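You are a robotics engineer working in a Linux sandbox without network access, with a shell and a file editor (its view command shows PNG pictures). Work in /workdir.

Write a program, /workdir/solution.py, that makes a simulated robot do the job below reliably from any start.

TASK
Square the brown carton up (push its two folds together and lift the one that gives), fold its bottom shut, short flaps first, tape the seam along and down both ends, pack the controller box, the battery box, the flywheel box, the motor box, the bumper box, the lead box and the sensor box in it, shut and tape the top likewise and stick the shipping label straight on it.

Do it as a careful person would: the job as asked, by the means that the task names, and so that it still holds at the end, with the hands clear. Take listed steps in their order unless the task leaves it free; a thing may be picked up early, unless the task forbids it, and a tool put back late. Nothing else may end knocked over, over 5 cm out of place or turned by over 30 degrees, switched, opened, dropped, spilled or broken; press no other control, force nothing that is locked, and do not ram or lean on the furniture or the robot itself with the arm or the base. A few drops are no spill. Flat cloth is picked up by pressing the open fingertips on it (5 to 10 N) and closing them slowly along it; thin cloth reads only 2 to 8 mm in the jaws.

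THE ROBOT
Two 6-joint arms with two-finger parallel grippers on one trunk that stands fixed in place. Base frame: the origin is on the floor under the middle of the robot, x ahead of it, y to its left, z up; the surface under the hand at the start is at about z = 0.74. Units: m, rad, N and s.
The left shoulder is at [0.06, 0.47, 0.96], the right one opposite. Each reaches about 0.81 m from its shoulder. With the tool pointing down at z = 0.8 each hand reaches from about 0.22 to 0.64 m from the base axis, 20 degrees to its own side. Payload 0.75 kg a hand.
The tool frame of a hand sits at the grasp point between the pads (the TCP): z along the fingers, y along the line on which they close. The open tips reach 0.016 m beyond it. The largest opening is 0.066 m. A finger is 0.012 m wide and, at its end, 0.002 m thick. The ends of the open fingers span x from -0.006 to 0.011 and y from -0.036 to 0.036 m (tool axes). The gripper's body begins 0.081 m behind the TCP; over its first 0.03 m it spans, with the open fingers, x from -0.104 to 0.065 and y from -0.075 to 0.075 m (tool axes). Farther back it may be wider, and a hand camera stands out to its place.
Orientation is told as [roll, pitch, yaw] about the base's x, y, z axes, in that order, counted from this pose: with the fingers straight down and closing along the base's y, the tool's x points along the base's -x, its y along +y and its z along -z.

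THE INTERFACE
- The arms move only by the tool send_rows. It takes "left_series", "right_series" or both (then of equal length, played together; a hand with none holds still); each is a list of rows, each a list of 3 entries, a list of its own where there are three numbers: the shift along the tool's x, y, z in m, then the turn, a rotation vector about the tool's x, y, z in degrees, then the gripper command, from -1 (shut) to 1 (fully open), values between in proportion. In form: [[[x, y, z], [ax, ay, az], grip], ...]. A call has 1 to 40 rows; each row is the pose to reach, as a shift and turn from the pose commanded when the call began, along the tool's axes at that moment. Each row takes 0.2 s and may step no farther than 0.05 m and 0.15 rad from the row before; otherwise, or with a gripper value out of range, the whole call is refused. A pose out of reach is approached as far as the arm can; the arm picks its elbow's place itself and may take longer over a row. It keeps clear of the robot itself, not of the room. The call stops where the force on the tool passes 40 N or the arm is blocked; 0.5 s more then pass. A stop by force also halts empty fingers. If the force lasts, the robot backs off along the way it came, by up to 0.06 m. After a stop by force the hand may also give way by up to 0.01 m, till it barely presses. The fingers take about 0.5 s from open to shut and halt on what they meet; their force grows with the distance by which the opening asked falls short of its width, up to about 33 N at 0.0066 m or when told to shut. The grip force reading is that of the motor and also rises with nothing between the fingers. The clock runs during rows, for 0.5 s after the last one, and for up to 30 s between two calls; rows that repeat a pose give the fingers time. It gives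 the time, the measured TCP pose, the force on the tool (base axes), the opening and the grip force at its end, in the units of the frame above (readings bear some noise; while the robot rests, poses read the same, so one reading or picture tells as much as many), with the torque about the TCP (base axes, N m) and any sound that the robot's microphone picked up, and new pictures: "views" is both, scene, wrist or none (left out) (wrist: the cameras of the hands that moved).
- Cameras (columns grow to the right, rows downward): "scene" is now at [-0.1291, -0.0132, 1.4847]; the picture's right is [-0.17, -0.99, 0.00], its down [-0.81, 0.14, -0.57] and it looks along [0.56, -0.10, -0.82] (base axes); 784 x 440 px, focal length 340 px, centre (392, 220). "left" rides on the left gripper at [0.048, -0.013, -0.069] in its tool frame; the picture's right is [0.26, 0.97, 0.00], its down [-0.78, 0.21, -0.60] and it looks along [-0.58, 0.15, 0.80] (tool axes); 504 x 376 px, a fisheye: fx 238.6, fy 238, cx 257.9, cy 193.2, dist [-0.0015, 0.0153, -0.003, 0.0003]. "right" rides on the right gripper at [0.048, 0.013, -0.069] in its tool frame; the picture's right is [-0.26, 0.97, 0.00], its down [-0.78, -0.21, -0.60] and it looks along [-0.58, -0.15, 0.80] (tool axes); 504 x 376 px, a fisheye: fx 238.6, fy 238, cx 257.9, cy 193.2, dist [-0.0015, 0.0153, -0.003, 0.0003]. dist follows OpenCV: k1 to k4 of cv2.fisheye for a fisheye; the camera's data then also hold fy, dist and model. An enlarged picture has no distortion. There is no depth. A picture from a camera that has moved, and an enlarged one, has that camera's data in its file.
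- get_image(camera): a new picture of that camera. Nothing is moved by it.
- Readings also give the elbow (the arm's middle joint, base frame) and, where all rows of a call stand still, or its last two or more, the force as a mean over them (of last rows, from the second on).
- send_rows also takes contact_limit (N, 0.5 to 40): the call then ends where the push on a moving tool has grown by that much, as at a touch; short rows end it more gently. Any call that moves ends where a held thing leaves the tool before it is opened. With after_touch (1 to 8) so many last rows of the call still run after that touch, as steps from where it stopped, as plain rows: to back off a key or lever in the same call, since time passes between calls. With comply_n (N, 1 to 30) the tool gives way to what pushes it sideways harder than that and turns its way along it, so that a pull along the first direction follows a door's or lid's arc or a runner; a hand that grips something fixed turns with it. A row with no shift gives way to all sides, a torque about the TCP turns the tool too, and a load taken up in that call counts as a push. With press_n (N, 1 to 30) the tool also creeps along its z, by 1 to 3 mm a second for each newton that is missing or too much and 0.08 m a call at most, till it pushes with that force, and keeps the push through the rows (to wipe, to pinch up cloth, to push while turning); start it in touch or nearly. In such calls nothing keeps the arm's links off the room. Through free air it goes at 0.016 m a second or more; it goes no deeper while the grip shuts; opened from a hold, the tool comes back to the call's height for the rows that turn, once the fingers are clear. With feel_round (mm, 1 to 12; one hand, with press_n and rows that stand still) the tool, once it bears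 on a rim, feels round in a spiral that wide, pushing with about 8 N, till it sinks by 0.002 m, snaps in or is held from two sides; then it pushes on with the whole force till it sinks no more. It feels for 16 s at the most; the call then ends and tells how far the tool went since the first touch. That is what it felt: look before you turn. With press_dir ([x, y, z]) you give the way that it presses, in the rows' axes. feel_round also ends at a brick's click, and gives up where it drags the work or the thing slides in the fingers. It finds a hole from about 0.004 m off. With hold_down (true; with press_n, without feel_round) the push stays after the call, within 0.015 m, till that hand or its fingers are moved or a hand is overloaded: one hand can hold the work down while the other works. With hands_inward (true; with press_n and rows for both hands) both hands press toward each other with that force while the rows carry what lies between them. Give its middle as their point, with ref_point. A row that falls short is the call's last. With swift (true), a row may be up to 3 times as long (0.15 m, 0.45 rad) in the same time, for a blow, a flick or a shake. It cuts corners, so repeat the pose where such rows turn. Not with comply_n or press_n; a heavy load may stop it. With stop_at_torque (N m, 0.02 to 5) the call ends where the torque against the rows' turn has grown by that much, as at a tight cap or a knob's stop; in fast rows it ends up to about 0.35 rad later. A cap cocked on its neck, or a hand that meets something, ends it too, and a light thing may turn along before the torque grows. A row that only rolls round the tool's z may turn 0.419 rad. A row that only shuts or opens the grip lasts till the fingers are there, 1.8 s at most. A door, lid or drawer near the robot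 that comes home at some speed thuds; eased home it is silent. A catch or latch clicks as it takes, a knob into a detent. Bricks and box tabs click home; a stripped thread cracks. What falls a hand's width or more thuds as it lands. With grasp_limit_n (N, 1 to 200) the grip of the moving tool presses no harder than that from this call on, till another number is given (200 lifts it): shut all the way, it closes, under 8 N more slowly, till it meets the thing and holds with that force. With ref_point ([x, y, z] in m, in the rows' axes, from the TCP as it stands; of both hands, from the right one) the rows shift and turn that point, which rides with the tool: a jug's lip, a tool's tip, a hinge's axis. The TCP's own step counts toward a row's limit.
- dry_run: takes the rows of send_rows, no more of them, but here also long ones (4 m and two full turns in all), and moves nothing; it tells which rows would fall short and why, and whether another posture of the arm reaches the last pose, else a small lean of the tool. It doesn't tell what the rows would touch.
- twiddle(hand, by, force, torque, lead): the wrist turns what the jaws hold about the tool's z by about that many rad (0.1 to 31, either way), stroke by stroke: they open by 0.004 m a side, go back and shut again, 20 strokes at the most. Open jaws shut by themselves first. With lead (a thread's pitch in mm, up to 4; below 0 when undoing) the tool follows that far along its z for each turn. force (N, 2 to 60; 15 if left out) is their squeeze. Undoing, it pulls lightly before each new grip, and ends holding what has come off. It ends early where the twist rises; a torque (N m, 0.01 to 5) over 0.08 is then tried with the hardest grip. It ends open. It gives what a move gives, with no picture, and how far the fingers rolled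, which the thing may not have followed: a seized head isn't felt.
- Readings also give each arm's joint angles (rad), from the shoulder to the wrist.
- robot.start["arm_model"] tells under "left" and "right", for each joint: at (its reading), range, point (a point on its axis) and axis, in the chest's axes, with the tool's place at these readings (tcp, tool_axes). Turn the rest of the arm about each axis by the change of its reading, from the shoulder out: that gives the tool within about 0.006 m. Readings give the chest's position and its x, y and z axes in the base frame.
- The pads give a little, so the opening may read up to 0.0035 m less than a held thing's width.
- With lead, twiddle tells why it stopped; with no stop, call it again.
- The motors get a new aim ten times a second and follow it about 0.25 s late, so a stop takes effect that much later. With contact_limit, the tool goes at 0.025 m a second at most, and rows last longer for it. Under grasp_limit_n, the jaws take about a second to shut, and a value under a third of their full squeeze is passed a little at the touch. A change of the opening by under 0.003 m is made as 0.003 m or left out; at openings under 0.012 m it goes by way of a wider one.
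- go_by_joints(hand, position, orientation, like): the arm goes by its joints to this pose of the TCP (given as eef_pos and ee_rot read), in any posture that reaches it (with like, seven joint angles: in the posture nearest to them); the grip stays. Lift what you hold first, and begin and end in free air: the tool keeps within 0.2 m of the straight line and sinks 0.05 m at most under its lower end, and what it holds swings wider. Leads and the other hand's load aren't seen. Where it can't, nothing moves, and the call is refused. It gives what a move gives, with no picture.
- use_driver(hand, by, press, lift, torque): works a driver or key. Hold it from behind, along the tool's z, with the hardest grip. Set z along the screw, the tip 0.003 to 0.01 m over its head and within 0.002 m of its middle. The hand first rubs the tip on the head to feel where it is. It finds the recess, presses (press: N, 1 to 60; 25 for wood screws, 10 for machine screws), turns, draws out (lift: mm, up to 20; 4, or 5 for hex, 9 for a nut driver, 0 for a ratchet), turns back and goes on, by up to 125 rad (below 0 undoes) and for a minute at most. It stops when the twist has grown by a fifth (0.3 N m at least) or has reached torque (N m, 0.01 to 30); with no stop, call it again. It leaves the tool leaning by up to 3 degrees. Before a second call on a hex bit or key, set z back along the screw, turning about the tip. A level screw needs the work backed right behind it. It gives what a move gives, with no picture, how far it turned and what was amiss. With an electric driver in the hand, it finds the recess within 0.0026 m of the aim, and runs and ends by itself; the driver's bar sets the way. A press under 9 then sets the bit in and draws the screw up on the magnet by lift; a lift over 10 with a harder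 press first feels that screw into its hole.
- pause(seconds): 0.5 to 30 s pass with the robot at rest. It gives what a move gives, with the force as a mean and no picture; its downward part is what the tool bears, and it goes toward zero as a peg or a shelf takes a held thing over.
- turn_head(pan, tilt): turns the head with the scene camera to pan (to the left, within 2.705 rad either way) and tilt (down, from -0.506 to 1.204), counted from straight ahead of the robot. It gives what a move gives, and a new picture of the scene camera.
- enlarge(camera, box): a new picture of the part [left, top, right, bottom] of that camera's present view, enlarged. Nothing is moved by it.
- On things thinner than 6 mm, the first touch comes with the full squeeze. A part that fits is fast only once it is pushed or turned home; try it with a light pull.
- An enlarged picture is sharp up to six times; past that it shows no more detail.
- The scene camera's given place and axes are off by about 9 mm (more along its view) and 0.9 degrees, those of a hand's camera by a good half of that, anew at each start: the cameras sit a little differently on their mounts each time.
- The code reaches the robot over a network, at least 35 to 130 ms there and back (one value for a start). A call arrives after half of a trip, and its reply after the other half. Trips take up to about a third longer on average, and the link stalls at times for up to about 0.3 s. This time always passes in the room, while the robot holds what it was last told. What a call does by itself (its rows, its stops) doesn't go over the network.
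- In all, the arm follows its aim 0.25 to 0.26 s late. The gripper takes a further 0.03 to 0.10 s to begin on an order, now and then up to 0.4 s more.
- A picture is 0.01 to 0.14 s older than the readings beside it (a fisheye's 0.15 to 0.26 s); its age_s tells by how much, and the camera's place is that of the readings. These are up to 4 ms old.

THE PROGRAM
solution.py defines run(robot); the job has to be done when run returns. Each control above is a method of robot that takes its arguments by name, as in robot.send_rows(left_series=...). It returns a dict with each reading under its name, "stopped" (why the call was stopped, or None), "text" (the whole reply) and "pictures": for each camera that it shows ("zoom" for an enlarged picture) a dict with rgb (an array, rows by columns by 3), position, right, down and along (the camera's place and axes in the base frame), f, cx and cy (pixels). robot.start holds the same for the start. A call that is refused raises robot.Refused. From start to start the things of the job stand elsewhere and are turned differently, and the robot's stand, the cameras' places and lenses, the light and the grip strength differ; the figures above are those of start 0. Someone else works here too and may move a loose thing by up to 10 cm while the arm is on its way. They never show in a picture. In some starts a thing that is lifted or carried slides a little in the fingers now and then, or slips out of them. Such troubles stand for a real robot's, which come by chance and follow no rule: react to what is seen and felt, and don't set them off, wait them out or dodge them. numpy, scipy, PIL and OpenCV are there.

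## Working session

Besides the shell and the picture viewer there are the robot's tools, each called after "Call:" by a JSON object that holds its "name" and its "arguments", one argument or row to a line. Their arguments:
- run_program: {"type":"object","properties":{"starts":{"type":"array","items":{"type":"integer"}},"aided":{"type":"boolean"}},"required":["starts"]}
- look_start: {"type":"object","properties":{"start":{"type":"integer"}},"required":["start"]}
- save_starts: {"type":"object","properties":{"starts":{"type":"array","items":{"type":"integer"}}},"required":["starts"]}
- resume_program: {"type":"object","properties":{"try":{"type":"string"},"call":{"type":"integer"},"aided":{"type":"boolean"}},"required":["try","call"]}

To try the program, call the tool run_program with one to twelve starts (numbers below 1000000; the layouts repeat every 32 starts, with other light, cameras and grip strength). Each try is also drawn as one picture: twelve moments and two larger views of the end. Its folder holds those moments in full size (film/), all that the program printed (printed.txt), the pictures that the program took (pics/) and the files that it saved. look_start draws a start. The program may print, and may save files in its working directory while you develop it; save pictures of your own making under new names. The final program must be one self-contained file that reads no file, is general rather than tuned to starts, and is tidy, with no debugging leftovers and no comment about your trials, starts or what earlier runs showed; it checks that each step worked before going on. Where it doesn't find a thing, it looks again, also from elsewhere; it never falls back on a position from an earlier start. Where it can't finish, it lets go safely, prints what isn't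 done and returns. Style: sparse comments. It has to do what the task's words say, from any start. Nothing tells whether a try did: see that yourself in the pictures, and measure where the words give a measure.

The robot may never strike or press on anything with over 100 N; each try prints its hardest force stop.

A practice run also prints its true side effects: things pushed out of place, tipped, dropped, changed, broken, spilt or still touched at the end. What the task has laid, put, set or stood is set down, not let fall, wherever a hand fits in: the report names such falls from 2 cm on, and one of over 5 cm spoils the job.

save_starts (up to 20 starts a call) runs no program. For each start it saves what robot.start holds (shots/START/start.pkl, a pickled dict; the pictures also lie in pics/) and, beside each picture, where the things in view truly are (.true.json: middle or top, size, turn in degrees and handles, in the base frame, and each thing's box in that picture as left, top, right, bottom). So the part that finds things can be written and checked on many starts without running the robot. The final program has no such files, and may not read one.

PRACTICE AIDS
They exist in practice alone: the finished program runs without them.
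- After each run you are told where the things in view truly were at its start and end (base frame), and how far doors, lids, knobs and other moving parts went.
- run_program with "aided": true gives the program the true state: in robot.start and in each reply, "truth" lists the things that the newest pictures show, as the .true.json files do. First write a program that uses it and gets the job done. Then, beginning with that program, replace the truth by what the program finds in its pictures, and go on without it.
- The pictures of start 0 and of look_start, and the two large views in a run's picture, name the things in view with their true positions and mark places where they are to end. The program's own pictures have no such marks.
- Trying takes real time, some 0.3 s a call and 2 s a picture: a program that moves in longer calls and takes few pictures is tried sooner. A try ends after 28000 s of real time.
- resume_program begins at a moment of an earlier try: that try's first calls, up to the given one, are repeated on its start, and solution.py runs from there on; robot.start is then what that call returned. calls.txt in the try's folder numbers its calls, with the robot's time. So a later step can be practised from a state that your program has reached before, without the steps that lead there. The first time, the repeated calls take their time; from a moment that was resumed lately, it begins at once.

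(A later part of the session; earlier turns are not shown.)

```bash
cd /workdir && cat src/core.py
```

```text
"""Erects a flat carton, tapes its bottom, packs seven boxes in it, tapes its top and labels it."""
import functools
import itertools

import cv2
import numpy as np
from scipy.ndimage import map_coordinates
from scipy.optimize import least_squares
from scipy.spatial.transform import Rotation

HANDS = ("left", "right")
SIDE = {"left": -1.0, "right": 1.0}
OTHER = {"left": "right", "right": "left"}
TABLE = 0.74
TIP = 0.016
OPEN, SHUT = 0.066, 0.0
EX, EY, EZ = np.eye(3)
DOWN = np.diag([-1.0, 1.0, -1.0])
LIMITS = np.array([[-3.054, 3.054], [-1.815, 1.2217], [0.035, 3.106],
                   [-3.054, 3.054], [-1.832, 2.199], [-3.054, 3.054]])
COMPLIANCE = np.array([0.005, 0.0055, 0.004, 0.008, 0.005, 0.03])
REST = np.array([-0.3, -0.36, 1.9, 0.0, 1.4, 0.0])
CORNERS = np.array(list(itertools.product((-1.0, 1.0), repeat=3)))
rad = np.radians


class Failed(Exception):
    pass


# ------------------------------------------------------------------ geometry

def vec(*a):
    return np.array(a, float)


def norm(v):
    return np.linalg.norm(v, axis=-1)


def unit(v):
    return v / norm(v)[..., None]


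def wrap(a, period=2 * np.pi):
    return (a + period / 2) % period - period / 2


def heading(degrees):
    return vec(np.cos(rad(degrees)), np.sin(rad(degrees)), 0)


def expm(v):
    return cv2.Rodrigues(np.array(v, float))[0]


def logm(R):
    return Rotation.from_matrix(R).as_rotvec()


def about(axis):
    K = np.cross(np.eye(3), axis)

    def turn(a):
        a = np.asarray(a)[..., None, None]
        return np.eye(3) + np.sin(a) * K + (1 - np.cos(a)) * (K @ K)
    return turn


rot_x, rot_y, rot_z = about(EX), about(EY), about(EZ)


def frame(z, x=None, y=None):
    """Axes with the given z and, as nearly as can be, the given x or y."""
    z = unit(z)
    x = np.cross(y, z) if x is None else x
    x = unit(x - z * (x @ z))
    return np.column_stack([x, np.cross(z, x), z])


def camera_axes(picture):
    return np.column_stack([picture["right"], picture["down"], picture["along"]])


def leaning(toward, degrees):
    """Finger direction of a hand whose wrist leans from the vertical toward a level direction."""
    return -EZ * np.cos(rad(degrees)) - toward * np.sin(rad(degrees))


class Pose:
    """A pose of the TCP, with the opening asked for and the force that the hand is to exert."""

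    def __init__(self, p, R, gap=None, push=(0, 0, 0)):
        self.p, self.R, self.gap, self.push = p, R, gap, np.array(push, float)

    def moved(self, shift=0.0, gap=None, push=(0, 0, 0)):
        return Pose(self.p + shift, self.R, self.gap if gap is None else gap, push)

    @property
    def tip(self):
        return self.p + TIP * self.R[:, 2]


def tip_at(p, R, gap=None, push=(0, 0, 0)):
    return Pose(p - TIP * R[:, 2], R, gap, push)


class Block:
    """An upright cuboid; yaw is in degrees."""

    def __init__(self, centre, yaw, size):
        self.centre, self.yaw, self.size = np.array(centre, float), yaw, np.array(size, float)
        self.R = rot_z(rad(yaw))

    @property
    def top(self):
        return self.centre[2] + self.size[2] / 2

    def corners(self):
        return self.centre + (CORNERS * self.size / 2) @ self.R.T

    def gap(self, other):
        """The clear width between two footprints, along the best of their sides' directions."""
        axes = np.hstack([self.R[:, :2], other.R[:, :2]])
        spans = sum(b.size[:2] / 2 @ np.abs(b.R[:, :2].T @ axes) for b in (self, other))
        return (np.abs((self.centre - other.centre) @ axes) - spans).max()

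    def distance(self, points):
        d = np.abs((points - self.centre) @ self.R) - self.size / 2
        return norm(np.maximum(d, 0)) + np.minimum(d.max(-1), 0)


# ------------------------------------------------------------------ kinematics

def shoulder(h):
    return vec(0.06, -0.47 * SIDE[h], 0.96)


def fk(h, q):
    """TCP, tool axes, elbow and wrist centre at the joint angles q (one set or many)."""
    q, s = np.moveaxis(q, -1, 0), SIDE[h]
    A = rot_z(s * q[0])
    elbow = shoulder(h) + A @ rot_y(q[1]) @ vec(0.06, 0, 0.3)
    B = A @ rot_y(q[1] + q[2])
    wrist = elbow + 0.3 * B[..., 2]
    R = B @ rot_z(s * q[3]) @ rot_y(q[4]) @ rot_z(s * q[5])
    return wrist + 0.1997 * R[..., 2], R, elbow, wrist


def ik(h, p, R):
    """Both wrist postures for one pose or many; NaN where the arm is too short."""
    s = SIDE[h]
    d = p - 0.1997 * R[..., 2] - shoulder(h)
    upper, fore, crank = np.hypot(0.06, 0.3), 0.3, np.arctan(0.2)
    c = (norm(d) ** 2 - upper ** 2 - fore ** 2) / (2 * upper * fore)
    bend, turn = np.arccos(np.where(np.abs(c) < 1, c, np.nan)), np.arctan2(d[..., 1], d[..., 0])
    lean = (np.arctan2(norm(d[..., :2]), d[..., 2]) - crank
            - np.arctan2(fore * np.sin(bend), upper + fore * np.cos(bend)))
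    M = rot_y(-lean - bend - crank) @ rot_z(-turn) @ R
    a, b = np.arctan2(M[..., 1, 2], M[..., 0, 2]), np.arccos(np.clip(M[..., 2, 2], -1, 1))
    g = np.arctan2(M[..., 2, 1], -M[..., 2, 0])
    arm = (s * turn, lean, bend + crank)
    return np.array([np.stack([*arm, s * a, b, s * g], -1),
                     np.stack([*arm, wrap(s * a + np.pi), -b, wrap(s * g + np.pi)], -1)])


def margin(q):
    return np.nan_to_num(np.minimum(q - LIMITS[:, 0], LIMITS[:, 1] - q).min(-1), nan=-9.0)


def jacobian(h, q):
    p, R, elbow, wrist = fk(h, q)
    s = SIDE[h]
    pitch = rot_z(s * q[0]) @ EY
    fore = unit(wrist - elbow)
    axes = np.array([s * EZ, pitch, pitch, s * fore, expm(fore * s * q[3]) @ pitch, s * R[:, 2]])
    points = np.array([shoulder(h), shoulder(h), elbow, wrist, wrist, wrist])
    return np.hstack([np.cross(axes, p - points), axes]).T


def hand_balls(gap):
    """Balls (x, y, z, radius) in the tool frame that cover the hand."""
    fingers = [(0.002, s * (gap / 2 + y), z, r) for y, z, r in
               ((-0.001, 0.009, 0.007), (0.001, -0.008, 0.011), (0.003, -0.028, 0.017), (0.006, -0.052, 0.023)) for s in (-1, 1)]
    rail = [(0, y, -0.09, 0.025) for y in np.linspace(-0.056, 0.056, 5)]
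    cameras = [(-0.087, 0, -0.108, 0.034), (-0.05, 0, -0.11, 0.028), (0.055, 0, -0.079, 0.013)]
    return np.array(fingers + rail + cameras + [(0, 0, z, 0.036) for z in (-0.13, -0.165, -0.2)])


def steps_between(a, b, shift, turn):
    angle = np.arccos(np.clip((np.trace(a.R.T @ b.R) - 1) / 2, -1, 1))
    return int(max(1, np.ceil(norm(a.p - b.p) / shift), np.ceil(angle / turn)))


def between(a, b, n):
    spin = logm(a.R.T @ b.R)
    gap = a.gap if b.gap is None else b.gap
    return [Pose(a.p + (b.p - a.p) * t, a.R @ expm(spin * t), gap if a.gap is None else a.gap + (gap - a.gap) * t,
                 a.push + (b.push - a.push) * t) for t in np.arange(1, n + 1) / n]


def densify(path, shift=0.03, turn=0.15):
    out = path[:1]
    for pose in path[1:]:
        out = out + between(out[-1], pose, steps_between(out[-1], pose, shift, turn))
    return out


class Arm:
    """One arm: its calibration, what it holds, and the model of its soft joints."""

    def __init__(self, name, q, picture):
        self.name = name
        p, R = fk(name, q)[:2]
        self.eye = (picture["position"] - p) @ R, R.T @ camera_axes(picture)
        self.offset, self.base, self.mount = np.zeros(6), np.zeros(3), np.zeros(6)
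        self.gap = OPEN
        self.carry()
        self.lose(q)

    def carry(self, balls=(), weight=0.0, balance=(0, 0, 0), point=(0, 0, TIP)):
        """What the hand holds, and the point that pushes, in the tool frame."""
        self.load, self.weight = np.reshape(balls, (-1, 4)), weight
        self.balance, self.point = np.array(balance, float), np.array(point, float)

    def lose(self, q):
        self.want, self.sent, self.eased = q.copy(), q.copy(), q.copy()
        self.way, self.trim, self.push = np.zeros(6), np.zeros(6), np.zeros(3)
        self.anchored = False

    def pose(self, q):
        p, R = fk(self.name, q + self.offset)[:2]
        return Pose(p + self.base, R, self.gap, self.push)

    def postures(self, path):
        return ik(self.name, np.array([a.p for a in path]) - self.base, np.array([a.R for a in path])) - self.offset

    def track(self, path, q):
        """Joint angles along the poses, going on from q."""
        out = []
        for pair in self.postures(path).swapaxes(0, 1):
            change = wrap(pair - q)
            q = q + change[np.argmin(np.abs(change).sum(1))]
            out.append(q)
        return np.array(out)

    def balls(self, Q, gap=None):
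        p, R, elbow, wrist = fk(self.name, Q + self.offset)
        hand = np.vstack([hand_balls(self.gap if gap is None else gap), self.load])
        links = [elbow + (wrist - elbow) * t for t in (0.85, 0.65, 0.45, 0.25, 0.0)]
        centres = np.concatenate([p[:, None] + hand[:, :3] @ R.swapaxes(1, 2), np.stack(links, 1)], 1)
        return centres + self.base, np.r_[hand[:, 3], [0.04] * 5]

    def command(self, q, push):
        self.want, self.push = q.copy(), push
        p, R, elbow, wrist = fk(self.name, q)
        lift = self.weight * EZ
        wrench = np.r_[push + lift, np.cross(R @ self.point, push) + np.cross(R @ self.balance, lift)]
        if wrench.any():
            q = q + COMPLIANCE * (wrench @ jacobian(self.name, q))
        self.way = np.clip(self.way + (q - self.eased) / 0.004, -1, 1)
        self.eased = q
        reach = (np.array([elbow, wrist, wrist + 0.08 * R[:, 2]]) - shoulder(self.name)) @ rot_z(SIDE[self.name] * q[0])[:, 0]
        torque = 9.81 * reach @ vec(0.93, 0.45, 0.8)
        friction = vec(0.0035, 0.004 + 0.002 * abs(torque), 0.009, 0.007, 0.0045, 0.005)
        sag = vec(0, 0.0033 * torque, 0.004, 0, 0.001, 0)
        return np.clip(q + friction * self.way - sag + self.trim, LIMITS[:, 0] + 0.004, LIMITS[:, 1] - 0.004)


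# ------------------------------------------------------------------ motion

class Rig:
    """Moves the arms in calibrated coordinates, round the things that it knows of."""

    def __init__(self, robot):
        self.robot = robot
        self.last = robot.start
        self.arm = {h: Arm(h, self.joints(h), robot.start["pictures"][h]) for h in HANDS}
        self.things = {"deck": Block((-0.31, 0, 0.42), 0, (1, 1.6, 0.835)), "mast": Block((-0.17, 0, 1.2), 0, (0.16, 0.2, 0.8))}
        self.heard = ""
        self.random = np.random.default_rng(0)

    def joints(self, h):
        return np.array(self.last[h + "_joint angles"], float)[[0, 1, 3, 4, 5, 6]]

    def pose(self, h):
        return self.arm[h].pose(self.joints(h))

    def aim(self, h):
        return self.arm[h].pose(self.arm[h].want)

    def lag(self, h):
        return self.aim(h).tip - self.pose(h).tip

    def width(self, h):
        return self.last[h + "_grip_width"]

    def force(self, h):
        return np.array(self.last[h + "_force"], float)

    def pause(self, seconds):
        self.last = self.robot.pause(seconds=seconds)

    def play(self, tracks, **options):
        """Sends each hand's list of (joint angles, opening, push) as rows; False if the robot stopped short."""
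        rows = {h: [] for h in tracks}
        before = {h: self.arm[h].sent for h in tracks}
        for step in zip(*tracks.values()):
            after = {h: self.arm[h].command(q, push) for h, (q, _, push) in zip(tracks, step)}
            n = max(self.rows_needed(h, before[h], after[h], 0.045, 0.135, 1) for h in tracks)
            for h, (_, gap, _) in zip(tracks, step):
                rows[h] += [(q, gap) for q in np.linspace(before[h], after[h], n + 1)[1:]]
            before = after
        for i in range(0, len(rows[next(iter(rows))]), 40):
            series = {}
            for h in tracks:
                arm, part = self.arm[h], rows[h][i:i + 40]
                p0, R0 = fk(h, arm.sent)[:2]
                p, R = fk(h, np.array([q for q, _ in part]))[:2]
                series[h + "_series"] = [[a.tolist(), b.tolist(), float(np.clip(2 * gap / OPEN - 1, -1, 1))] for a, b, (_, gap)
                                         in zip((p - p0) @ R0, np.degrees(logm(R0.T @ R)), part)]
                arm.sent, arm.gap = part[-1]
            self.last = self.robot.send_rows(**series, **options)
            self.heard += self.last["text"]
            astray = any(np.abs(self.joints(h) - self.arm[h].sent).max() > 0.7 for h in tracks)
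            if self.last["stopped"] or astray or "out of reach" in self.last["text"]:
                for h in tracks:
                    self.arm[h].lose(self.joints(h))
                return False
        return True

    @staticmethod
    def rows_needed(h, qa, qb, shift, turn, samples=12):
        p, R = fk(h, np.linspace(qa, qb, samples + 1))[:2]
        angles = np.arccos(np.clip((np.einsum("nij,nij->n", R[1:], R[:-1]) - 1) / 2, -1, 1))
        return max(1, int(np.ceil(samples * max(norm(np.diff(p, axis=0)).max() / shift, angles.max() / turn))))

    def move(self, left=None, right=None, shift=0.02, turn=0.08, **options):
        """Straight lines through poses; lists for both hands are of equal length and run together."""
        paths = {h: w if isinstance(w, list) else [w] for h, w in zip(HANDS, (left, right)) if w is not None}
        dense = {h: [self.aim(h)] for h in paths}
        for leg in zip(*paths.values()):
            n = max(steps_between(dense[h][-1], to, shift, turn) for h, to in zip(paths, leg))
            for h, to in zip(paths, leg):
                dense[h] += between(dense[h][-1], to, n)
        tracks = {}
        for h, path in dense.items():
            Q = self.arm[h].track(path[1:], self.arm[h].want)
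            if margin(Q).min() < -0.02:
                raise Failed(f"the {h} hand cannot reach {np.round(path[-1].p, 3)}")
            tracks[h] = [(q, a.gap, a.push) for q, a in zip(Q, path[1:])]
        return self.play(tracks, **options)

    def grip(self, rows=1, **gaps):
        return self.play({h: [(self.arm[h].want, gap, self.arm[h].push)] * rows for h, gap in gaps.items()})

    def settle(self, *hands, within=0.0015, tries=3):
        """In free air: trims the commands until the readings are where they should be."""
        for _ in range(tries):
            off = [h for h in hands if norm(self.lag(h)) > within or norm(logm(self.pose(h).R.T @ self.aim(h).R)) > 0.015]
            if not off:
                return
            for h in off:
                arm = self.arm[h]
                error = arm.want - self.joints(h)
                back = (error * arm.way < 0) & (np.abs(error) > 0.002)
                arm.trim = np.clip(arm.trim + np.where(back, 0.0, error), -0.05, 0.05)
                arm.way = np.where(back, arm.way + np.sign(error) * 1.2, arm.way)
            self.grip(**{h: self.arm[h].gap for h in off})

    def clearance(self, h, Q, ignore=(), gap=None):
        """Least distance of the arm and its load from the table, the things and the other arm, for each posture."""
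        centres, radii = self.arm[h].balls(Q, gap)
        height = centres[..., 2] - TABLE + 0.015 * (np.arange(len(radii)) < 4)
        gaps = [height + ("table" in ignore)] + [b.distance(centres) for name, b in self.things.items() if name not in ignore]
        if OTHER[h] not in ignore:
            theirs, sizes = self.arm[OTHER[h]].balls(self.joints(OTHER[h])[None])
            gaps.append((norm(centres[:, :, None] - theirs[0]) - sizes).min(-1))
        column = shoulder(h) + (centres[:, -1] - shoulder(h)) * vec(-0.2, 0, 0.2, 0.4, 0.6)[:, None, None]
        own = (norm(centres[:, :-5] - column[:, :, None]) - radii[:-5]).min((0, 2)) - 0.07
        return np.minimum((np.min(gaps, 0) - radii).min(-1), own)

    def route(self, h, goal):
        start = self.arm[h].want
        ends = self.clearance(h, np.array([start, goal])) - 0.003

        def free(a, b):
            Q = np.linspace(a, b, int(np.abs((b - a) * vec(25, 25, 20, 8, 10, 6)).max()) + 3)
            need = np.minimum(ends[0] + 0.02 * norm(Q - start), ends[1] + 0.02 * norm(Q - goal))
            return (self.clearance(h, Q) > np.minimum(need, 0.02)).all()

        if free(start, goal):
            return [goal]
        out, back = [], []
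        for spread in (0.15, 0.3, 0.5, 0.8):
            mix = np.clip(self.random.uniform(-0.3, 1.3, (80, 1)), 0, 1)
            vias = start + (goal - start) * mix + self.random.normal(0, spread, (80, 6)) - spread * np.eye(6)[1]
            vias = vias[(margin(vias) > 0.1) & (self.clearance(h, vias) > 0.03)]
            for via in sorted(vias, key=lambda q: norm(q - start) + norm(q - goal))[:30]:
                reached, leads = free(start, via), free(via, goal)
                if reached and leads:
                    return [via, goal]
                out, back = out + [via] * int(reached), back + [via] * int(leads)
            for a, b in sorted(itertools.product(out, back), key=lambda ab: norm(ab[0] - ab[1]))[:20]:
                if free(a, b):
                    return [a, b, goal]
        raise Failed(f"no free way for the {h} arm")

    def jump(self, h, q):
        """The robot's own joint move: it passes the straight wrist, and leaves the command exactly known."""
        arm = self.arm[h]
        sent = arm.command(q, np.zeros(3))
        p, R = fk(h, sent)[:2]
        try:
            self.last = self.robot.go_by_joints(hand=h, position=p.tolist(), like=np.insert(sent, 2, 0).tolist(),
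                                                orientation=Rotation.from_matrix(R @ DOWN).as_euler("xyz").tolist())
        except self.robot.Refused:
            log("   jump", np.degrees(self.joints(h)).round(), np.degrees(q).round())  #D
            arm.lose(self.joints(h))
            return False
        if self.last["stopped"] or np.abs(self.joints(h) - sent).max() > 0.3:
            arm.lose(self.joints(h))
            return False
        arm.sent, arm.anchored = sent, True
        return True

    def swing(self, h, goal, pace):
        arm = self.arm[h]
        start = arm.want
        if start[4] * goal[4] < 0 or min(abs(start[4]), abs(goal[4])) < 0.2:
            n = self.rows_needed(h, start, goal, 0.25, 1.5)
            if all(self.jump(h, q) for q in np.linspace(start, goal, n + 1)[1:]):
                return True
            if self.last["stopped"]:
                return False
            start, pace = arm.want, 0.5
        n = self.rows_needed(h, start, goal, 0.034 * pace, 0.1 * pace) + 2
        ease = [t - np.sin(2 * np.pi * t) / (4 * np.pi) for t in np.arange(1, n + 1) / n]
        return self.play({h: [(start + (goal - start) * t, arm.gap, np.zeros(3)) for t in ease]})

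    def swivel(self, h, goal):
        """Turns the wrist over to other joint angles, while the arm keeps the pushing point on a straight line."""
        arm = self.arm[h]

        def point(q):
            p, R = fk(h, q + arm.offset)[:2]
            return p + R @ arm.point

        Q = np.linspace(arm.want, goal, 25)[1:]
        for q, target in zip(Q, np.linspace(point(arm.want), point(goal), 25)[1:]):
            q[:3] = least_squares(lambda x: point(np.r_[x, q[3:]]) - target, q[:3]).x
        log("swivel", (self.clearance(h, Q) * 1000).round()[::3])  #D
        return self.play({h: [(q, arm.gap, np.zeros(3)) for q in Q]})

    def travel(self, h, goal, pace=1.0):
        """Through free air to these joint angles."""
        arm = self.arm[h]
        for _ in range(4):
            arm.trim = np.zeros(6)
            if np.abs(goal - arm.want).max() < 1e-3 or all(self.swing(h, q, pace) for q in self.route(h, goal)):
                if not arm.anchored:
                    self.jump(h, goal)
                return
        raise Failed(f"the {h} arm is held up on its way")

    def rate(self, h, path, ignore=()):
        """How well the arm can follow a path (0: not at all), and the joint angles to begin it with."""
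        arm, best = self.arm[h], (0.0, None)
        if not margin(arm.postures(path)).max(0).min() > 0.03:
            return best
        path = densify(path)
        gap = max(arm.gap if a.gap is None else a.gap for a in path)
        for q in arm.postures(path[:1])[:, 0]:
            Q = arm.track(path, q)
            joints = min(margin(Q).min() - 0.03, Q[:, 2].min() - 0.4, 0.3)
            wrist = min(np.abs(Q[:, 4]).min() - 0.1, 0.9 - np.abs(np.diff(Q, axis=0)).max(initial=0), 0.3)
            room = min(20 * self.clearance(h, Q, ignore, gap).min(), 0.3) if joints > 0 and wrist > 0 else 0
            if room > 0:
                score = 1 + np.sqrt(0.3 * vec(joints, wrist, room)).sum() - 0.005 * np.abs(q - arm.want).sum()
                best = max(best, (score, q), key=lambda b: b[0])
        return best

    def ranked(self, h, build, options, cost=None, ignore=()):
        """(option, first joint angles) for the options whose paths the arm can follow, the best first."""
        rated = [(*self.rate(h, build(*option), ignore), option) for option in options]
        rated = [(score - (cost(*option) if cost else 0), option, q) for score, q, option in rated if score]
        return [(option, q) for _, option, q in sorted(rated, key=lambda r: -r[0])]

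    def choose(self, h, build, options, cost=None, ignore=()):
        found = self.ranked(h, build, options, cost, ignore)
        if not found:
            raise Failed(f"the {h} hand finds no posture for its work")
        return found[0]

    def agree(self, build, shared, own=((),), cost=None, ignore=()):
        """For each hand, the arguments of its path and its first joint angles: one shared option, and one of its own."""
        best, plans = 0.0, None
        for common in shared:
            rated = {}
            for h in HANDS:
                tried = [(*self.rate(h, build(h, *common, *option), (*ignore, OTHER[h])), (*common, *option)) for option in own]
                tried = [(score - (cost(*option) if cost else 0), option, q) for score, q, option in tried if score]
                if not tried:
                    break
                rated[h] = max(tried, key=lambda t: t[0])
            scores = [r[0] for r in rated.values()]
            if len(rated) == 2 and sum(scores) + min(scores) > best:
                best, plans = sum(scores) + min(scores), {h: r[1:] for h, r in rated.items()}
        if plans is None:
            raise Failed("the two hands find no posture for their work")
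        log("agree", round(best / 3, 2), {h: p[0] for h, p in plans.items()})  #D
        return {h: p[0] for h, p in plans.items()}, {h: p[1] for h, p in plans.items()}

    def both(self, build, **options):
        return self.move(build("left"), build("right"), **options)

    def enter(self, goals, gap):
        self.grip(**{h: gap for h in goals})
        for h in sorted(goals, key=lambda h: -self.clearance(h, goals[h][None])[0]):
            self.travel(h, goals[h])

    def withdraw(self, *hands, by=0.06):
        """Lets go of any push, and draws the hands back along their fingers and a little up."""
        paths = {h: [self.aim(h).moved(k * (0.3 * EZ - self.aim(h).R[:, 2])) for k in (0.0, by)] for h in hands}
        self.move(**paths, shift=0.012)

    def rest(self, *hands):
        for h in hands:
            self.travel(h, REST)
```

```bash
cd /workdir && cat src/see.py
```

```text
# ------------------------------------------------------------------ shapes

BOXES = {  # size, and hue as (red - green, green - blue) of the colour scaled to a top of 1
    "controller": ((0.078, 0.052, 0.024), (-0.18, -0.43)),
    "battery": ((0.088, 0.042, 0.032), (0.18, 0.60)),
    "flywheel": ((0.056, 0.056, 0.020), None),
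    "motor": ((0.050, 0.050, 0.038), (0.65, 0.03)),
    "bumper": ((0.064, 0.044, 0.028), (0.47, 0.32)),
    "lead": ((0.070, 0.040, 0.026), (-0.47, 0.33)),
    "sensor": ((0.052, 0.038, 0.022), (0.24, -0.42)),
}
ARM_ERRORS = np.repeat((0.015, 0.05, 0.005, 0.004, 0.008), 3)  # arm joints, wrist joints, base, camera place and turn
CARD, RED = (0.19, 0.215), (0.62, 0.04)


def cuboid(x, y, z):
    return np.array(list(itertools.product(x, y, z)), float)


def prism(profile, near, far=None):
    """A profile in x and z, drawn out along y."""
    return np.array([(x, y, z) for x, z in profile for y in (-near, far or near)])


def disc(x, y, radius, z):
    return np.array([(x + radius * np.cos(a), y + radius * np.sin(a), k) for a in np.arange(24) * np.pi / 12 for k in z])


def placed(shape, centre, yaw):
    return [centre + piece @ rot_z(rad(yaw)).T for piece in shape]


FLAT = [prism([(-0.205, 0), (-0.205, 0.008), (-0.035, 0.014), (0.205, 0.014), (0.205, 0.006), (0.035, 0)], 0.0485),
        prism([(-0.201, 0.004), (-0.201, 0.008), (-0.039, 0.014), (-0.039, 0.01)], 0.1327),
        prism([(-0.031, 0.01), (-0.031, 0.014), (0.201, 0.014), (0.201, 0.01)], 0.1365),
        prism([(-0.201, 0), (-0.201, 0.004), (0.031, 0.004), (0.031, 0)], 0.1365),
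        prism([(0.039, 0), (0.039, 0.004), (0.201, 0.01), (0.201, 0.006)], 0.1327)]
GUN = [cuboid((-0.063, 0.065), (-0.011, 0.011), (0.014, 0.044)), disc(0.125, 0.023, 0.037, (0.055,))]
FEEDER = [cuboid((-0.06, 0.06), (-0.034, 0.075), (0, 0.072))]
LABEL = [cuboid((-0.038, 0.038), (-0.057, 0.057), (0.075,))]
ON_FLAPS, UPRIGHT = 0.187, 0.105  # height of the upper hinges over the table
LEFT, NEAR, RIGHT, FAR = SIDES = (0, 90, 180, 270)  # the carton's walls, as turns from its axis
CLOSED = (90, 90, 90, 90)


def section(notch, shear=90):
    """The outline of the four walls, or of the narrower flaps, with the end walls at that angle."""
    up, out = heading(shear)[:2], heading(shear - 90)[:2]
    return [p for i in (-1, 1) for k in (-1, 1) for p in (vec(i * (0.12 - notch), k * 0.004) + k * 0.085 * up,
                                                          vec(i * 0.12, 0) + k * (0.085 - notch) * up + i * 0.004 * out)]


def tube(shear, far):
    """The lying carton, its end walls raised by that angle; `far` is how far it reaches beyond its walls' middle."""
    middle = vec(0, 0.004) + 0.085 * heading(shear)[:2]
    return [prism(section(0, shear) + middle, 0.0485), prism(section(0.004, shear) + middle, 0.135, far)]


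class Carton:
    """The standing carton: its middle on the table, its long axis, its rim's height and its upper flaps' angles."""

    def __init__(self, centre, axis, rim, angles=(0, 0, 0, 0)):
        self.centre, self.axis, self.rim, self.angles = vec(*centre[:2], TABLE), axis, rim, angles

    def out(self, side):
        return heading(self.axis + side)

    def at(self, along=0.0, near=0.0, up=0.0):
        return self.centre + along * self.out(LEFT) + near * self.out(NEAR) + (self.rim + up) * EZ

    def on_flap(self, side, angle, reach=0.062, off=0.0):
        """A point over the outer face of a flap that is folded in by that angle."""
        out, c, s = self.out(side), np.cos(rad(angle)), np.sin(rad(angle))
        hinge = self.at() + (0.087 * out if side % 180 else 0.122 * out - 0.004 * EZ)
        return hinge + reach * (c * EZ - s * out) + (0.002 + off) * (c * out + s * EZ)

    def shape(self, angles):
        own = Carton((0, 0), 0, self.rim - TABLE)
        parts = ((0.004, (0, self.rim)), (0, (self.rim - 0.099, self.rim - 0.002)))
        return [np.array([(*p, z) for p in section(notch) for z in heights]) for notch, heights in parts] + [
            np.array([own.on_flap(side, angle, reach, off) + k * (0.116 if side % 180 else 0.081) * own.out(side + 90)
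                      for reach, off, k in cuboid((0, 0.086), (-0.004, 0), (-1, 1))]) for side, angle in zip(SIDES, angles)]

    def block(self):
        height = self.rim + max(0.004, 0.086 * np.cos(rad(min(self.angles))))
        return Block(self.centre + height / 2 * EZ, self.axis, (0.248, 0.178, height))


# ------------------------------------------------------------------ pictures

class View:
    """A picture, where its camera truly was, and its colours relative to the table's."""

    def __init__(self, picture, position=None, axes=None, white=None):
        self.picture = picture
        self.position = picture["position"] if position is None else position
        self.axes = camera_axes(picture) if axes is None else axes
        self.rgb = cv2.GaussianBlur(picture["rgb"].astype(np.float32), (0, 0), 0.8) + 4
        self.white = self.table_colour() if white is None else white
        tint = self.rgb / self.white
        top = tint.max(-1)
        self.hue = -np.diff(tint, axis=-1) / top[..., None]
        pale = top[(norm(self.hue) < 0.06) & (top > 0.45)]
        self.light = top / (np.percentile(pale, 70) if pale.size > 0.05 * top.size else 1)

    def project(self, points):
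        pic, d = self.picture, (points - self.position) @ self.axes
        if pic.get("model") == "fisheye":
            r = norm(d[..., :2]) + 1e-12
            t = np.arctan2(r, d[..., 2])
            scale = t * np.polyval([*pic["dist"][::-1], 1], t * t) / r
        else:
            scale = 1 / np.maximum(d[..., 2], 1e-3)
        return d[..., :2] * scale[..., None] * (pic["f"], pic.get("fy", pic["f"])) + (pic["cx"], pic["cy"])

    def point(self, pixel, z):
        """Where the ray of a pixel of an undistorted picture comes to the height z."""
        pic = self.picture
        ray = self.axes @ vec(pixel[0] - pic["cx"], pixel[1] - pic["cy"], pic["f"])
        return self.position + ray * (z - self.position[2]) / ray[2]

    def scale(self, point):
        return self.picture["f"] / norm(point - self.position)

    @staticmethod
    def sample(image, pixels, outside=np.nan):
        return map_coordinates(image, [pixels[..., 1] - 0.5, pixels[..., 0] - 0.5], order=1, cval=outside)

    def read(self, image, points):
        return self.sample(image, self.project(points))

    def table_colour(self):
        points = cuboid(np.linspace(0.3, 0.68, 30), np.linspace(-0.6, 0.4, 60), (TABLE,))
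        colours = np.stack([self.read(self.rgb[..., k], points) for k in range(3)], -1)
        colours = colours[np.isfinite(colours[:, 0])]
        return np.median(colours[colours.min(1) > np.percentile(colours.min(1), 75)], 0)

    def likeness(self, hue):
        """How much each pixel has of a hue, from 0 to 1; None stands for black."""
        if hue is None:
            return np.clip((0.68 - self.light) / 0.3, 0, 1) * np.clip((0.2 - norm(self.hue)) / 0.06, 0, 1)
        hue = np.array(hue, np.float32)
        share = self.hue @ hue / (hue @ hue)
        off = norm(self.hue - share[..., None] * hue) / (0.035 + 0.075 * norm(hue))
        fits = np.clip(2 - off, 0, 1) * np.clip((1.7 - share) / 0.25, 0, 1) * np.clip((self.light - 0.14) / 0.06, 0, 1)
        return np.clip(share, 0, 1) * fits

    def card(self):
        """The likeness to card; NaN where something dark stands before it."""
        dark = (self.light < 0.3) & (norm(self.hue) < 0.15)
        dark = cv2.morphologyEx(dark.astype(np.uint8), cv2.MORPH_OPEN, np.ones((9, 9), np.uint8))
        return np.where(cv2.dilate(dark, np.ones((5, 5), np.uint8)), np.float32("nan"), self.likeness(CARD))

    def outline(self, pieces, spacing=0.005):
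        """Points on the silhouette of convex pieces, and its direction at each."""
        axes = frame(np.vstack(pieces).mean(0) - self.position, x=EY)

        def flat(points):
            d = (points - self.position) @ axes
            return d[..., :2] / d[..., 2:]

        rings = [v[cv2.convexHull(flat(v).astype(np.float32) * 1000, returnPoints=False)[:, 0]] for v in pieces]
        found = []
        for ring in rings:
            for a, b in zip(ring, np.roll(ring, -1, 0)):
                n = int(round(norm(b - a) / spacing))
                found += [np.r_[a + (b - a) * (k + 0.5) / n, unit(b - a)] for k in range(n)]
        points, along = np.hsplit(np.array(found), 2)
        beside = flat(points) + 0.002 * unit(flat(points + 0.001 * along) - flat(points))[:, ::-1] * (1, -1)
        keep = np.ones(len(points), bool)
        for ring in rings:
            a = flat(ring)
            outward = (np.roll(a, -1, 0) - a)[:, ::-1] * (1, -1)
            keep &= ((beside[:, None] - a) * outward).sum(-1).max(1) > 0
        return points[keep], along[keep]

    def normals(self, points, along):
        pixels = self.project(points)
        return pixels, unit(self.project(points + 0.001 * along) - pixels)[:, ::-1] * (1, -1)

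    def edges(self, field, points, along, reach):
        """The steps in a field near outline points: which have one, their normals, and the pixels of the steps."""
        pixels, normal = self.normals(points, along)
        offsets = np.arange(-np.ceil(reach) - 4, np.ceil(reach) + 4.1, 0.5)
        profile = self.sample(field, pixels[:, None] + normal[:, None] * offsets[:, None])
        total = np.cumsum(np.nan_to_num(profile), 1)
        step = (2 * total[:, 6:-6] - total[:, :-12] - total[:, 12:]) / 6
        step[np.isnan(profile[:, :-12] + profile[:, 12:])] = 0
        offsets = offsets[6:-6] + 0.25
        best = np.argmax((step * (1 - 0.25 * np.abs(offsets) / offsets.max()))[:, 1:-1], 1) + 1
        a, b, c = (step[np.arange(len(step)), best + k] for k in (-1, 0, 1))
        at = offsets[best] + 0.25 * np.clip((a - c) / np.minimum(a - 2 * b + c, -1e-6), -2, 2)
        return (b > 0.33) & (b >= a - 0.01) & (b >= c - 0.01), normal, pixels + normal * at[:, None]

    def search(self, field, shape, centre, yaws, radius, step):
        """The place on a grid round the centre, and the yaw, at which a shape's outline has the most contrast."""
        grid = np.arange(-radius, radius + step / 2, step)
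        shifts, width = cuboid(grid, grid, (0,)), max(2.0, 0.8 * step * self.scale(centre))
        field, best = cv2.GaussianBlur(np.nan_to_num(field), (0, 0), width / 2), (-9.0,)
        for yaw in yaws:
            points, along = self.outline(placed(shape, centre, yaw), max(0.006, 1.2 * step))
            normal, pixels = self.normals(points, along)[1] * width, self.project(points + shifts[:, None])
            score = np.nan_to_num(self.sample(field, pixels - normal) - self.sample(field, pixels + normal)).mean(1)
            best = max(best, (score.max(), centre + shifts[score.argmax()], yaw), key=lambda b: b[0])
        return best[1:]

    def fit(self, field, shape, centre, yaw, reaches=(0.008, 0.004, 0.003)):
        """Slides a shape onto the edges of a field; gives its place, its yaw and the share of its outline found."""
        scale, share = self.scale(centre), 0.0
        for reach in reaches:
            points, along = self.outline(placed(shape, centre, yaw), 0.003)
            good, normal, target = self.edges(field, points, along, reach * scale)
            if good.sum() < 12:
                return centre, yaw, 0.0

            def misfit(x):
                moved = centre + vec(x[0], x[1], 0) + (points[good] - centre) @ rot_z(x[2]).T
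                return np.r_[((self.project(moved) - target[good]) * normal[good]).sum(1) / scale / reach, x * (3, 3, 0.3)]

            result = least_squares(misfit, np.zeros(3), loss="cauchy", f_scale=0.3, x_scale=(1, 1, 10))
            centre, yaw = centre + vec(*result.x[:2], 0), yaw + np.degrees(result.x[2])
            visible = max(np.isfinite(self.read(field, points)).sum(), 0.6 * len(points))
            share = np.clip(2 - 2 * np.abs(result.fun[:-3]), 0, 1).sum() / visible
        return centre, yaw, share

    def blobs(self, field, area, z):
        """Middles of the patches of a field that are about as large as an area, the largest first."""
        size = 1 + 2 * int(0.003 * self.scale(vec(0.45, 0, TABLE)))
        mask = cv2.morphologyEx((field > 0.6).astype(np.uint8), cv2.MORPH_CLOSE, np.ones((size, size), np.uint8))
        stats, middles = cv2.connectedComponentsWithStats(mask)[2:]
        found = [(n, self.point(middle + 0.5, z)) for n, middle in zip(stats[1:, 4], middles[1:]) if n > 15]
        found = [(n / self.scale(p) ** 2 / area, p) for n, p in found if 0.2 < p[0] < 0.85 and -0.8 < p[1] < 0.75]
        return [p for n, p in sorted(found, key=lambda f: -f[0]) if 0.12 < n < 8]

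    def find_box(self, name, near=None, floor=TABLE):
        """The box as a Block, on whichever face it lies, and how well it fits."""
        size, hue = BOXES[name]
        field, best = self.likeness(hue), (None, 0.0)
        spots = self.blobs(field, size[0] * size[1], floor + 0.015)[:6] if near is None else [near]
        for order in ((0, 1, 2), (0, 2, 1), (1, 2, 0)):
            x, y, z = (size[k] for k in order)
            shape = [CORNERS * (x, y, z) / 2]
            for spot in spots:
                spot = vec(*spot[:2], floor + z / 2)
                centre, yaw, share = self.fit(field, shape, *self.search(field, shape, spot, range(0, 180, 12), 0.016, 0.004))
                inside = np.nan_to_num(self.read(field, centre + CORNERS * (x, y, z) / 4 @ rot_z(rad(yaw)).T)).mean()
                if inside > 0.4 and share > best[1] + 0.1 * (best[0] is not None and best[0].size[2] != z):
                    best = Block(centre, yaw, (x, y, z)), share
            if best[1] > 0.8:
                break
        return best

    def find_flat(self, centre=None, yaw=None, radius=0.024):
        field = self.card()
        if centre is None:
            centre, yaw = self.search(field, FLAT, vec(0.42, -0.1, TABLE), range(-138, -41, 6), 0.3, 0.02)
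        guess = self.search(field, FLAT, centre, yaw + np.arange(-9, 10, 3), radius, radius / 5)
        return self.fit(field, FLAT, *guess, reaches=(0.012, 0.006, 0.003))

    def find_card(self, build, options, centre, yaw):
        """The option whose shape fits the card best, near a place or else farther off: (option, centre, yaw, share)."""
        field, best = self.card(), (None, centre, yaw, 0.0)
        for wide in (False, True):
            for option in options:
                shape = build(option)
                guess = self.search(field, shape, centre, yaw + np.arange(-40, 41, 10), 0.144, 0.016) if wide else (centre, yaw)
                guess = self.search(field, shape, guess[0], guess[1] + np.arange(-8, 9, 4), 0.024, 0.006)
                best = max(best, (option, *self.fit(field, shape, *guess, reaches=(0.012, 0.007))), key=lambda b: b[3])
            if best[3] > 0.45:
                break
        return best

    def find_gun(self):
        field = self.likeness(RED)
        fits = [self.fit(field, GUN, *self.search(field, GUN, vec(*spot[:2], TABLE), range(-60, 61, 5), 0.03, 0.006))
                for spot in self.blobs(field, 0.005, TABLE + 0.03)[:5]]
        return max(fits, key=lambda f: f[2], default=(None, 0.0, 0.0))

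    def find_label(self):
        """The label on its feeder: found by the dark feeder, placed by its own edges."""
        dark, pale = self.likeness(None), np.clip((self.light - 0.4) / 0.4, 0, 1)
        fits = []
        for spot in self.blobs(dark, 0.016, TABLE + 0.04)[:5]:
            guess = self.search(dark, FEEDER, vec(*spot[:2], TABLE), range(-130, -45, 6), 0.048, 0.008)
            guess = self.search(pale, LABEL, guess[0], guess[1] + np.arange(-12, 13, 3), 0.018, 0.003)
            fits.append(self.fit(pale, LABEL, *guess, reaches=(0.004, 0.003)))
        return max(fits, key=lambda f: f[2], default=(None, 0.0, 0.0))

    def find_table(self):
        """The x of the table's near edge and the y of its left edge."""
        pale = np.clip(1.5 - norm(cv2.GaussianBlur(self.hue, (0, 0), 1.5)) / 0.03, 0, 1) * (self.light > 0.4)
        xs, ys = np.arange(0.1, 0.66, 0.005), np.arange(-0.6, 0.85, 0.005)
        top = np.nan_to_num(self.read(pale, cuboid(xs, ys, (TABLE,)))).reshape(len(xs), -1)
        rows, columns = top[:, ys < 0.35].mean(1), top[xs > 0.32].mean(0)
        near = xs[np.argmax(np.cumsum(0.2 - rows))]
        return near, ys[np.argmax(np.cumsum(np.where(ys < 0.3, 1, columns - 0.35)))]


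class Eyes:
    """Takes pictures with the calibrated cameras."""

    def __init__(self, rig):
        self.rig = rig
        self.error = np.zeros(6)
        self.whole = rig.robot.turn_head(pan=0.0, tilt=0.9)["pictures"]["scene"]
        self.white = {"scene": View(self.whole).white}

    @staticmethod
    def scene_camera(picture, error):
        return picture["position"] + error[:3], expm(error[3:]) @ camera_axes(picture)

    def hand_camera(self, h, q, offset, base, mount):
        (p, R), (place, axes) = fk(h, q + offset)[:2], self.rig.arm[h].eye
        return p + base + R @ (place + mount[:3]), R @ expm(mount[3:]) @ axes

    def scene(self, points=None):
        """A new picture of the scene camera, enlarged on these points."""
        if points is None:
            picture = self.rig.robot.get_image(camera="scene")["pictures"]["scene"]
        else:
            pixels = View(self.whole, *self.scene_camera(self.whole, self.error), self.white["scene"]).project(points)
            size = vec(*self.whole["rgb"].shape[1::-1])
            half = size * np.clip((np.ptp(pixels, axis=0) / size).max(), 1 / 5, 1) / 2
            middle = np.clip((pixels.min(0) + pixels.max(0)) / 2, half, size - half)
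            box = [int(k) for k in (*(middle - half), *(middle + half))]
            picture = self.rig.robot.enlarge(camera="scene", box=box)["pictures"]["zoom"]
        return View(picture, *self.scene_camera(picture, self.error), self.white["scene"])

    def hand(self, h):
        rig, arm = self.rig, self.rig.arm[h]
        rig.play({h: [(arm.want, arm.gap, arm.push)]}, views="wrist")
        camera = self.hand_camera(h, rig.joints(h), arm.offset, arm.base, arm.mount)
        return View(rig.last["pictures"][h], *camera, self.white.get(h))

    def postures(self, h, target, direction, spread, distances):
        """Easy postures in free air from which a hand's camera looks at the target in about that direction."""
        rig, (place, axes), poses = self.rig, self.rig.arm[h].eye, []
        for *off, roll, far in rig.random.uniform((-1, -1, -1, 0, distances[0]), (1, 1, 1, 2 * np.pi, distances[1]), (1500, 5)):
            look = unit(direction + np.multiply(off, spread))
            R = frame(look, x=EX + 0.01 * EZ) @ rot_z(roll) @ rot_x(-0.25) @ axes.T
            poses.append(Pose(target - far * look - R @ place, R))
        Q = rig.arm[h].postures(poses).reshape(-1, 6)
        Q = Q[(margin(Q) > 0.2) & (np.abs(Q[:, 4]) > 0.3) & (Q[:, 2] > 0.7) & (np.abs(Q[:, 3]) < 2.3)]
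        Q = Q[rig.clearance(h, Q) > 0.04] if len(Q) else Q
        if not len(Q):
            raise Failed(f"the {h} hand finds no place to look from")
        return Q

    def peer(self, h, target, direction, distances=(0.16, 0.3)):
        Q = self.postures(h, target, direction, 0.3, distances)
        self.rig.travel(h, Q[np.argmin(norm(Q - REST))])
        return self.hand(h)

    def viewpoints(self, h, target, count):
        """Postures that show the target and tell the most about the arm's errors."""
        Q = self.postures(h, target, vec(0.3, 0.45 * SIDE[h], -1), (0.6, 0.65, 0), (0.27, 0.38))
        errors = np.array([np.hstack([jacobian(h, q), np.eye(6)[:, :3], np.kron(np.eye(2), fk(h, q)[1])]) for q in Q])
        gains = errors.swapaxes(1, 2) @ (errors / np.repeat((0.002, 0.005), 3)[:, None] ** 2)
        known, chosen = np.diag(ARM_ERRORS ** -2), []
        for _ in range(count):
            i = np.argmax(np.linalg.slogdet(known + gains)[1])
            known, gains[i] = known + gains[i], 0
            chosen.append(Q[i])
        return sorted(chosen, key=lambda q: (q[4] < 0, q[5]))

    def calibrate(self, shots, centre, yaw):
        """Fits the errors of both arms and of all cameras to views (camera, joint angles, View) of the flat carton."""
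        spread = np.r_[np.repeat((0.007, 0.012), 3), 0.05, 0.05, 5, ARM_ERRORS, ARM_ERRORS]
        x = np.zeros(len(spread))

        def unpack(x):
            e = x * spread
            return e[:6], (centre + vec(e[6], e[7], 0), yaw + e[8]), {h: np.split(a, (6, 9)) for h, a in zip(HANDS, np.split(e[9:], 2))}

        def aim_views(x):
            error, flat, arms = unpack(x)
            for h, q, view in shots:
                view.position, view.axes = self.hand_camera(h, q, *arms[h]) if h in arms else self.scene_camera(view.picture, error)
            return flat

        def misfit(x):
            at, turn = aim_views(x)
            return np.concatenate([((view.project(at + points @ rot_z(rad(turn)).T) - target) * normal).sum(1)
                                   for view, points, normal, target in seen] + [x])

        fields = [view.card() for _, _, view in shots]
        places = [view.find_flat(centre, yaw, 0.06)[:2] for _, _, view in shots]
        for reach in (12, 12, 6, 3, 2):
            seen, counts = [], []
            for (_, _, view), field, (at, turn) in zip(shots, fields, places):
                points, along = view.outline(placed(FLAT, at, turn), 0.008)
                good, normal, target = view.edges(field, points, along, reach)
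                seen.append((view, (points[good] - at) @ rot_z(rad(turn)), normal[good], target[good]))
                counts.append(good.mean())
            result = least_squares(misfit, x, loss="soft_l1" if reach > 6 else "cauchy", f_scale=max(0.6, reach / 6), max_nfev=15)
            x = result.x
            places = [aim_views(x)] * len(shots)
        self.error, flat, arms = unpack(x)
        for h, (offset, base, mount) in arms.items():
            self.rig.arm[h].offset, self.rig.arm[h].base, self.rig.arm[h].mount = offset, base, mount
        log("cal res", np.median(np.abs(result.fun)).round(2), np.round(counts, 2))  #D
        return flat, counts
```

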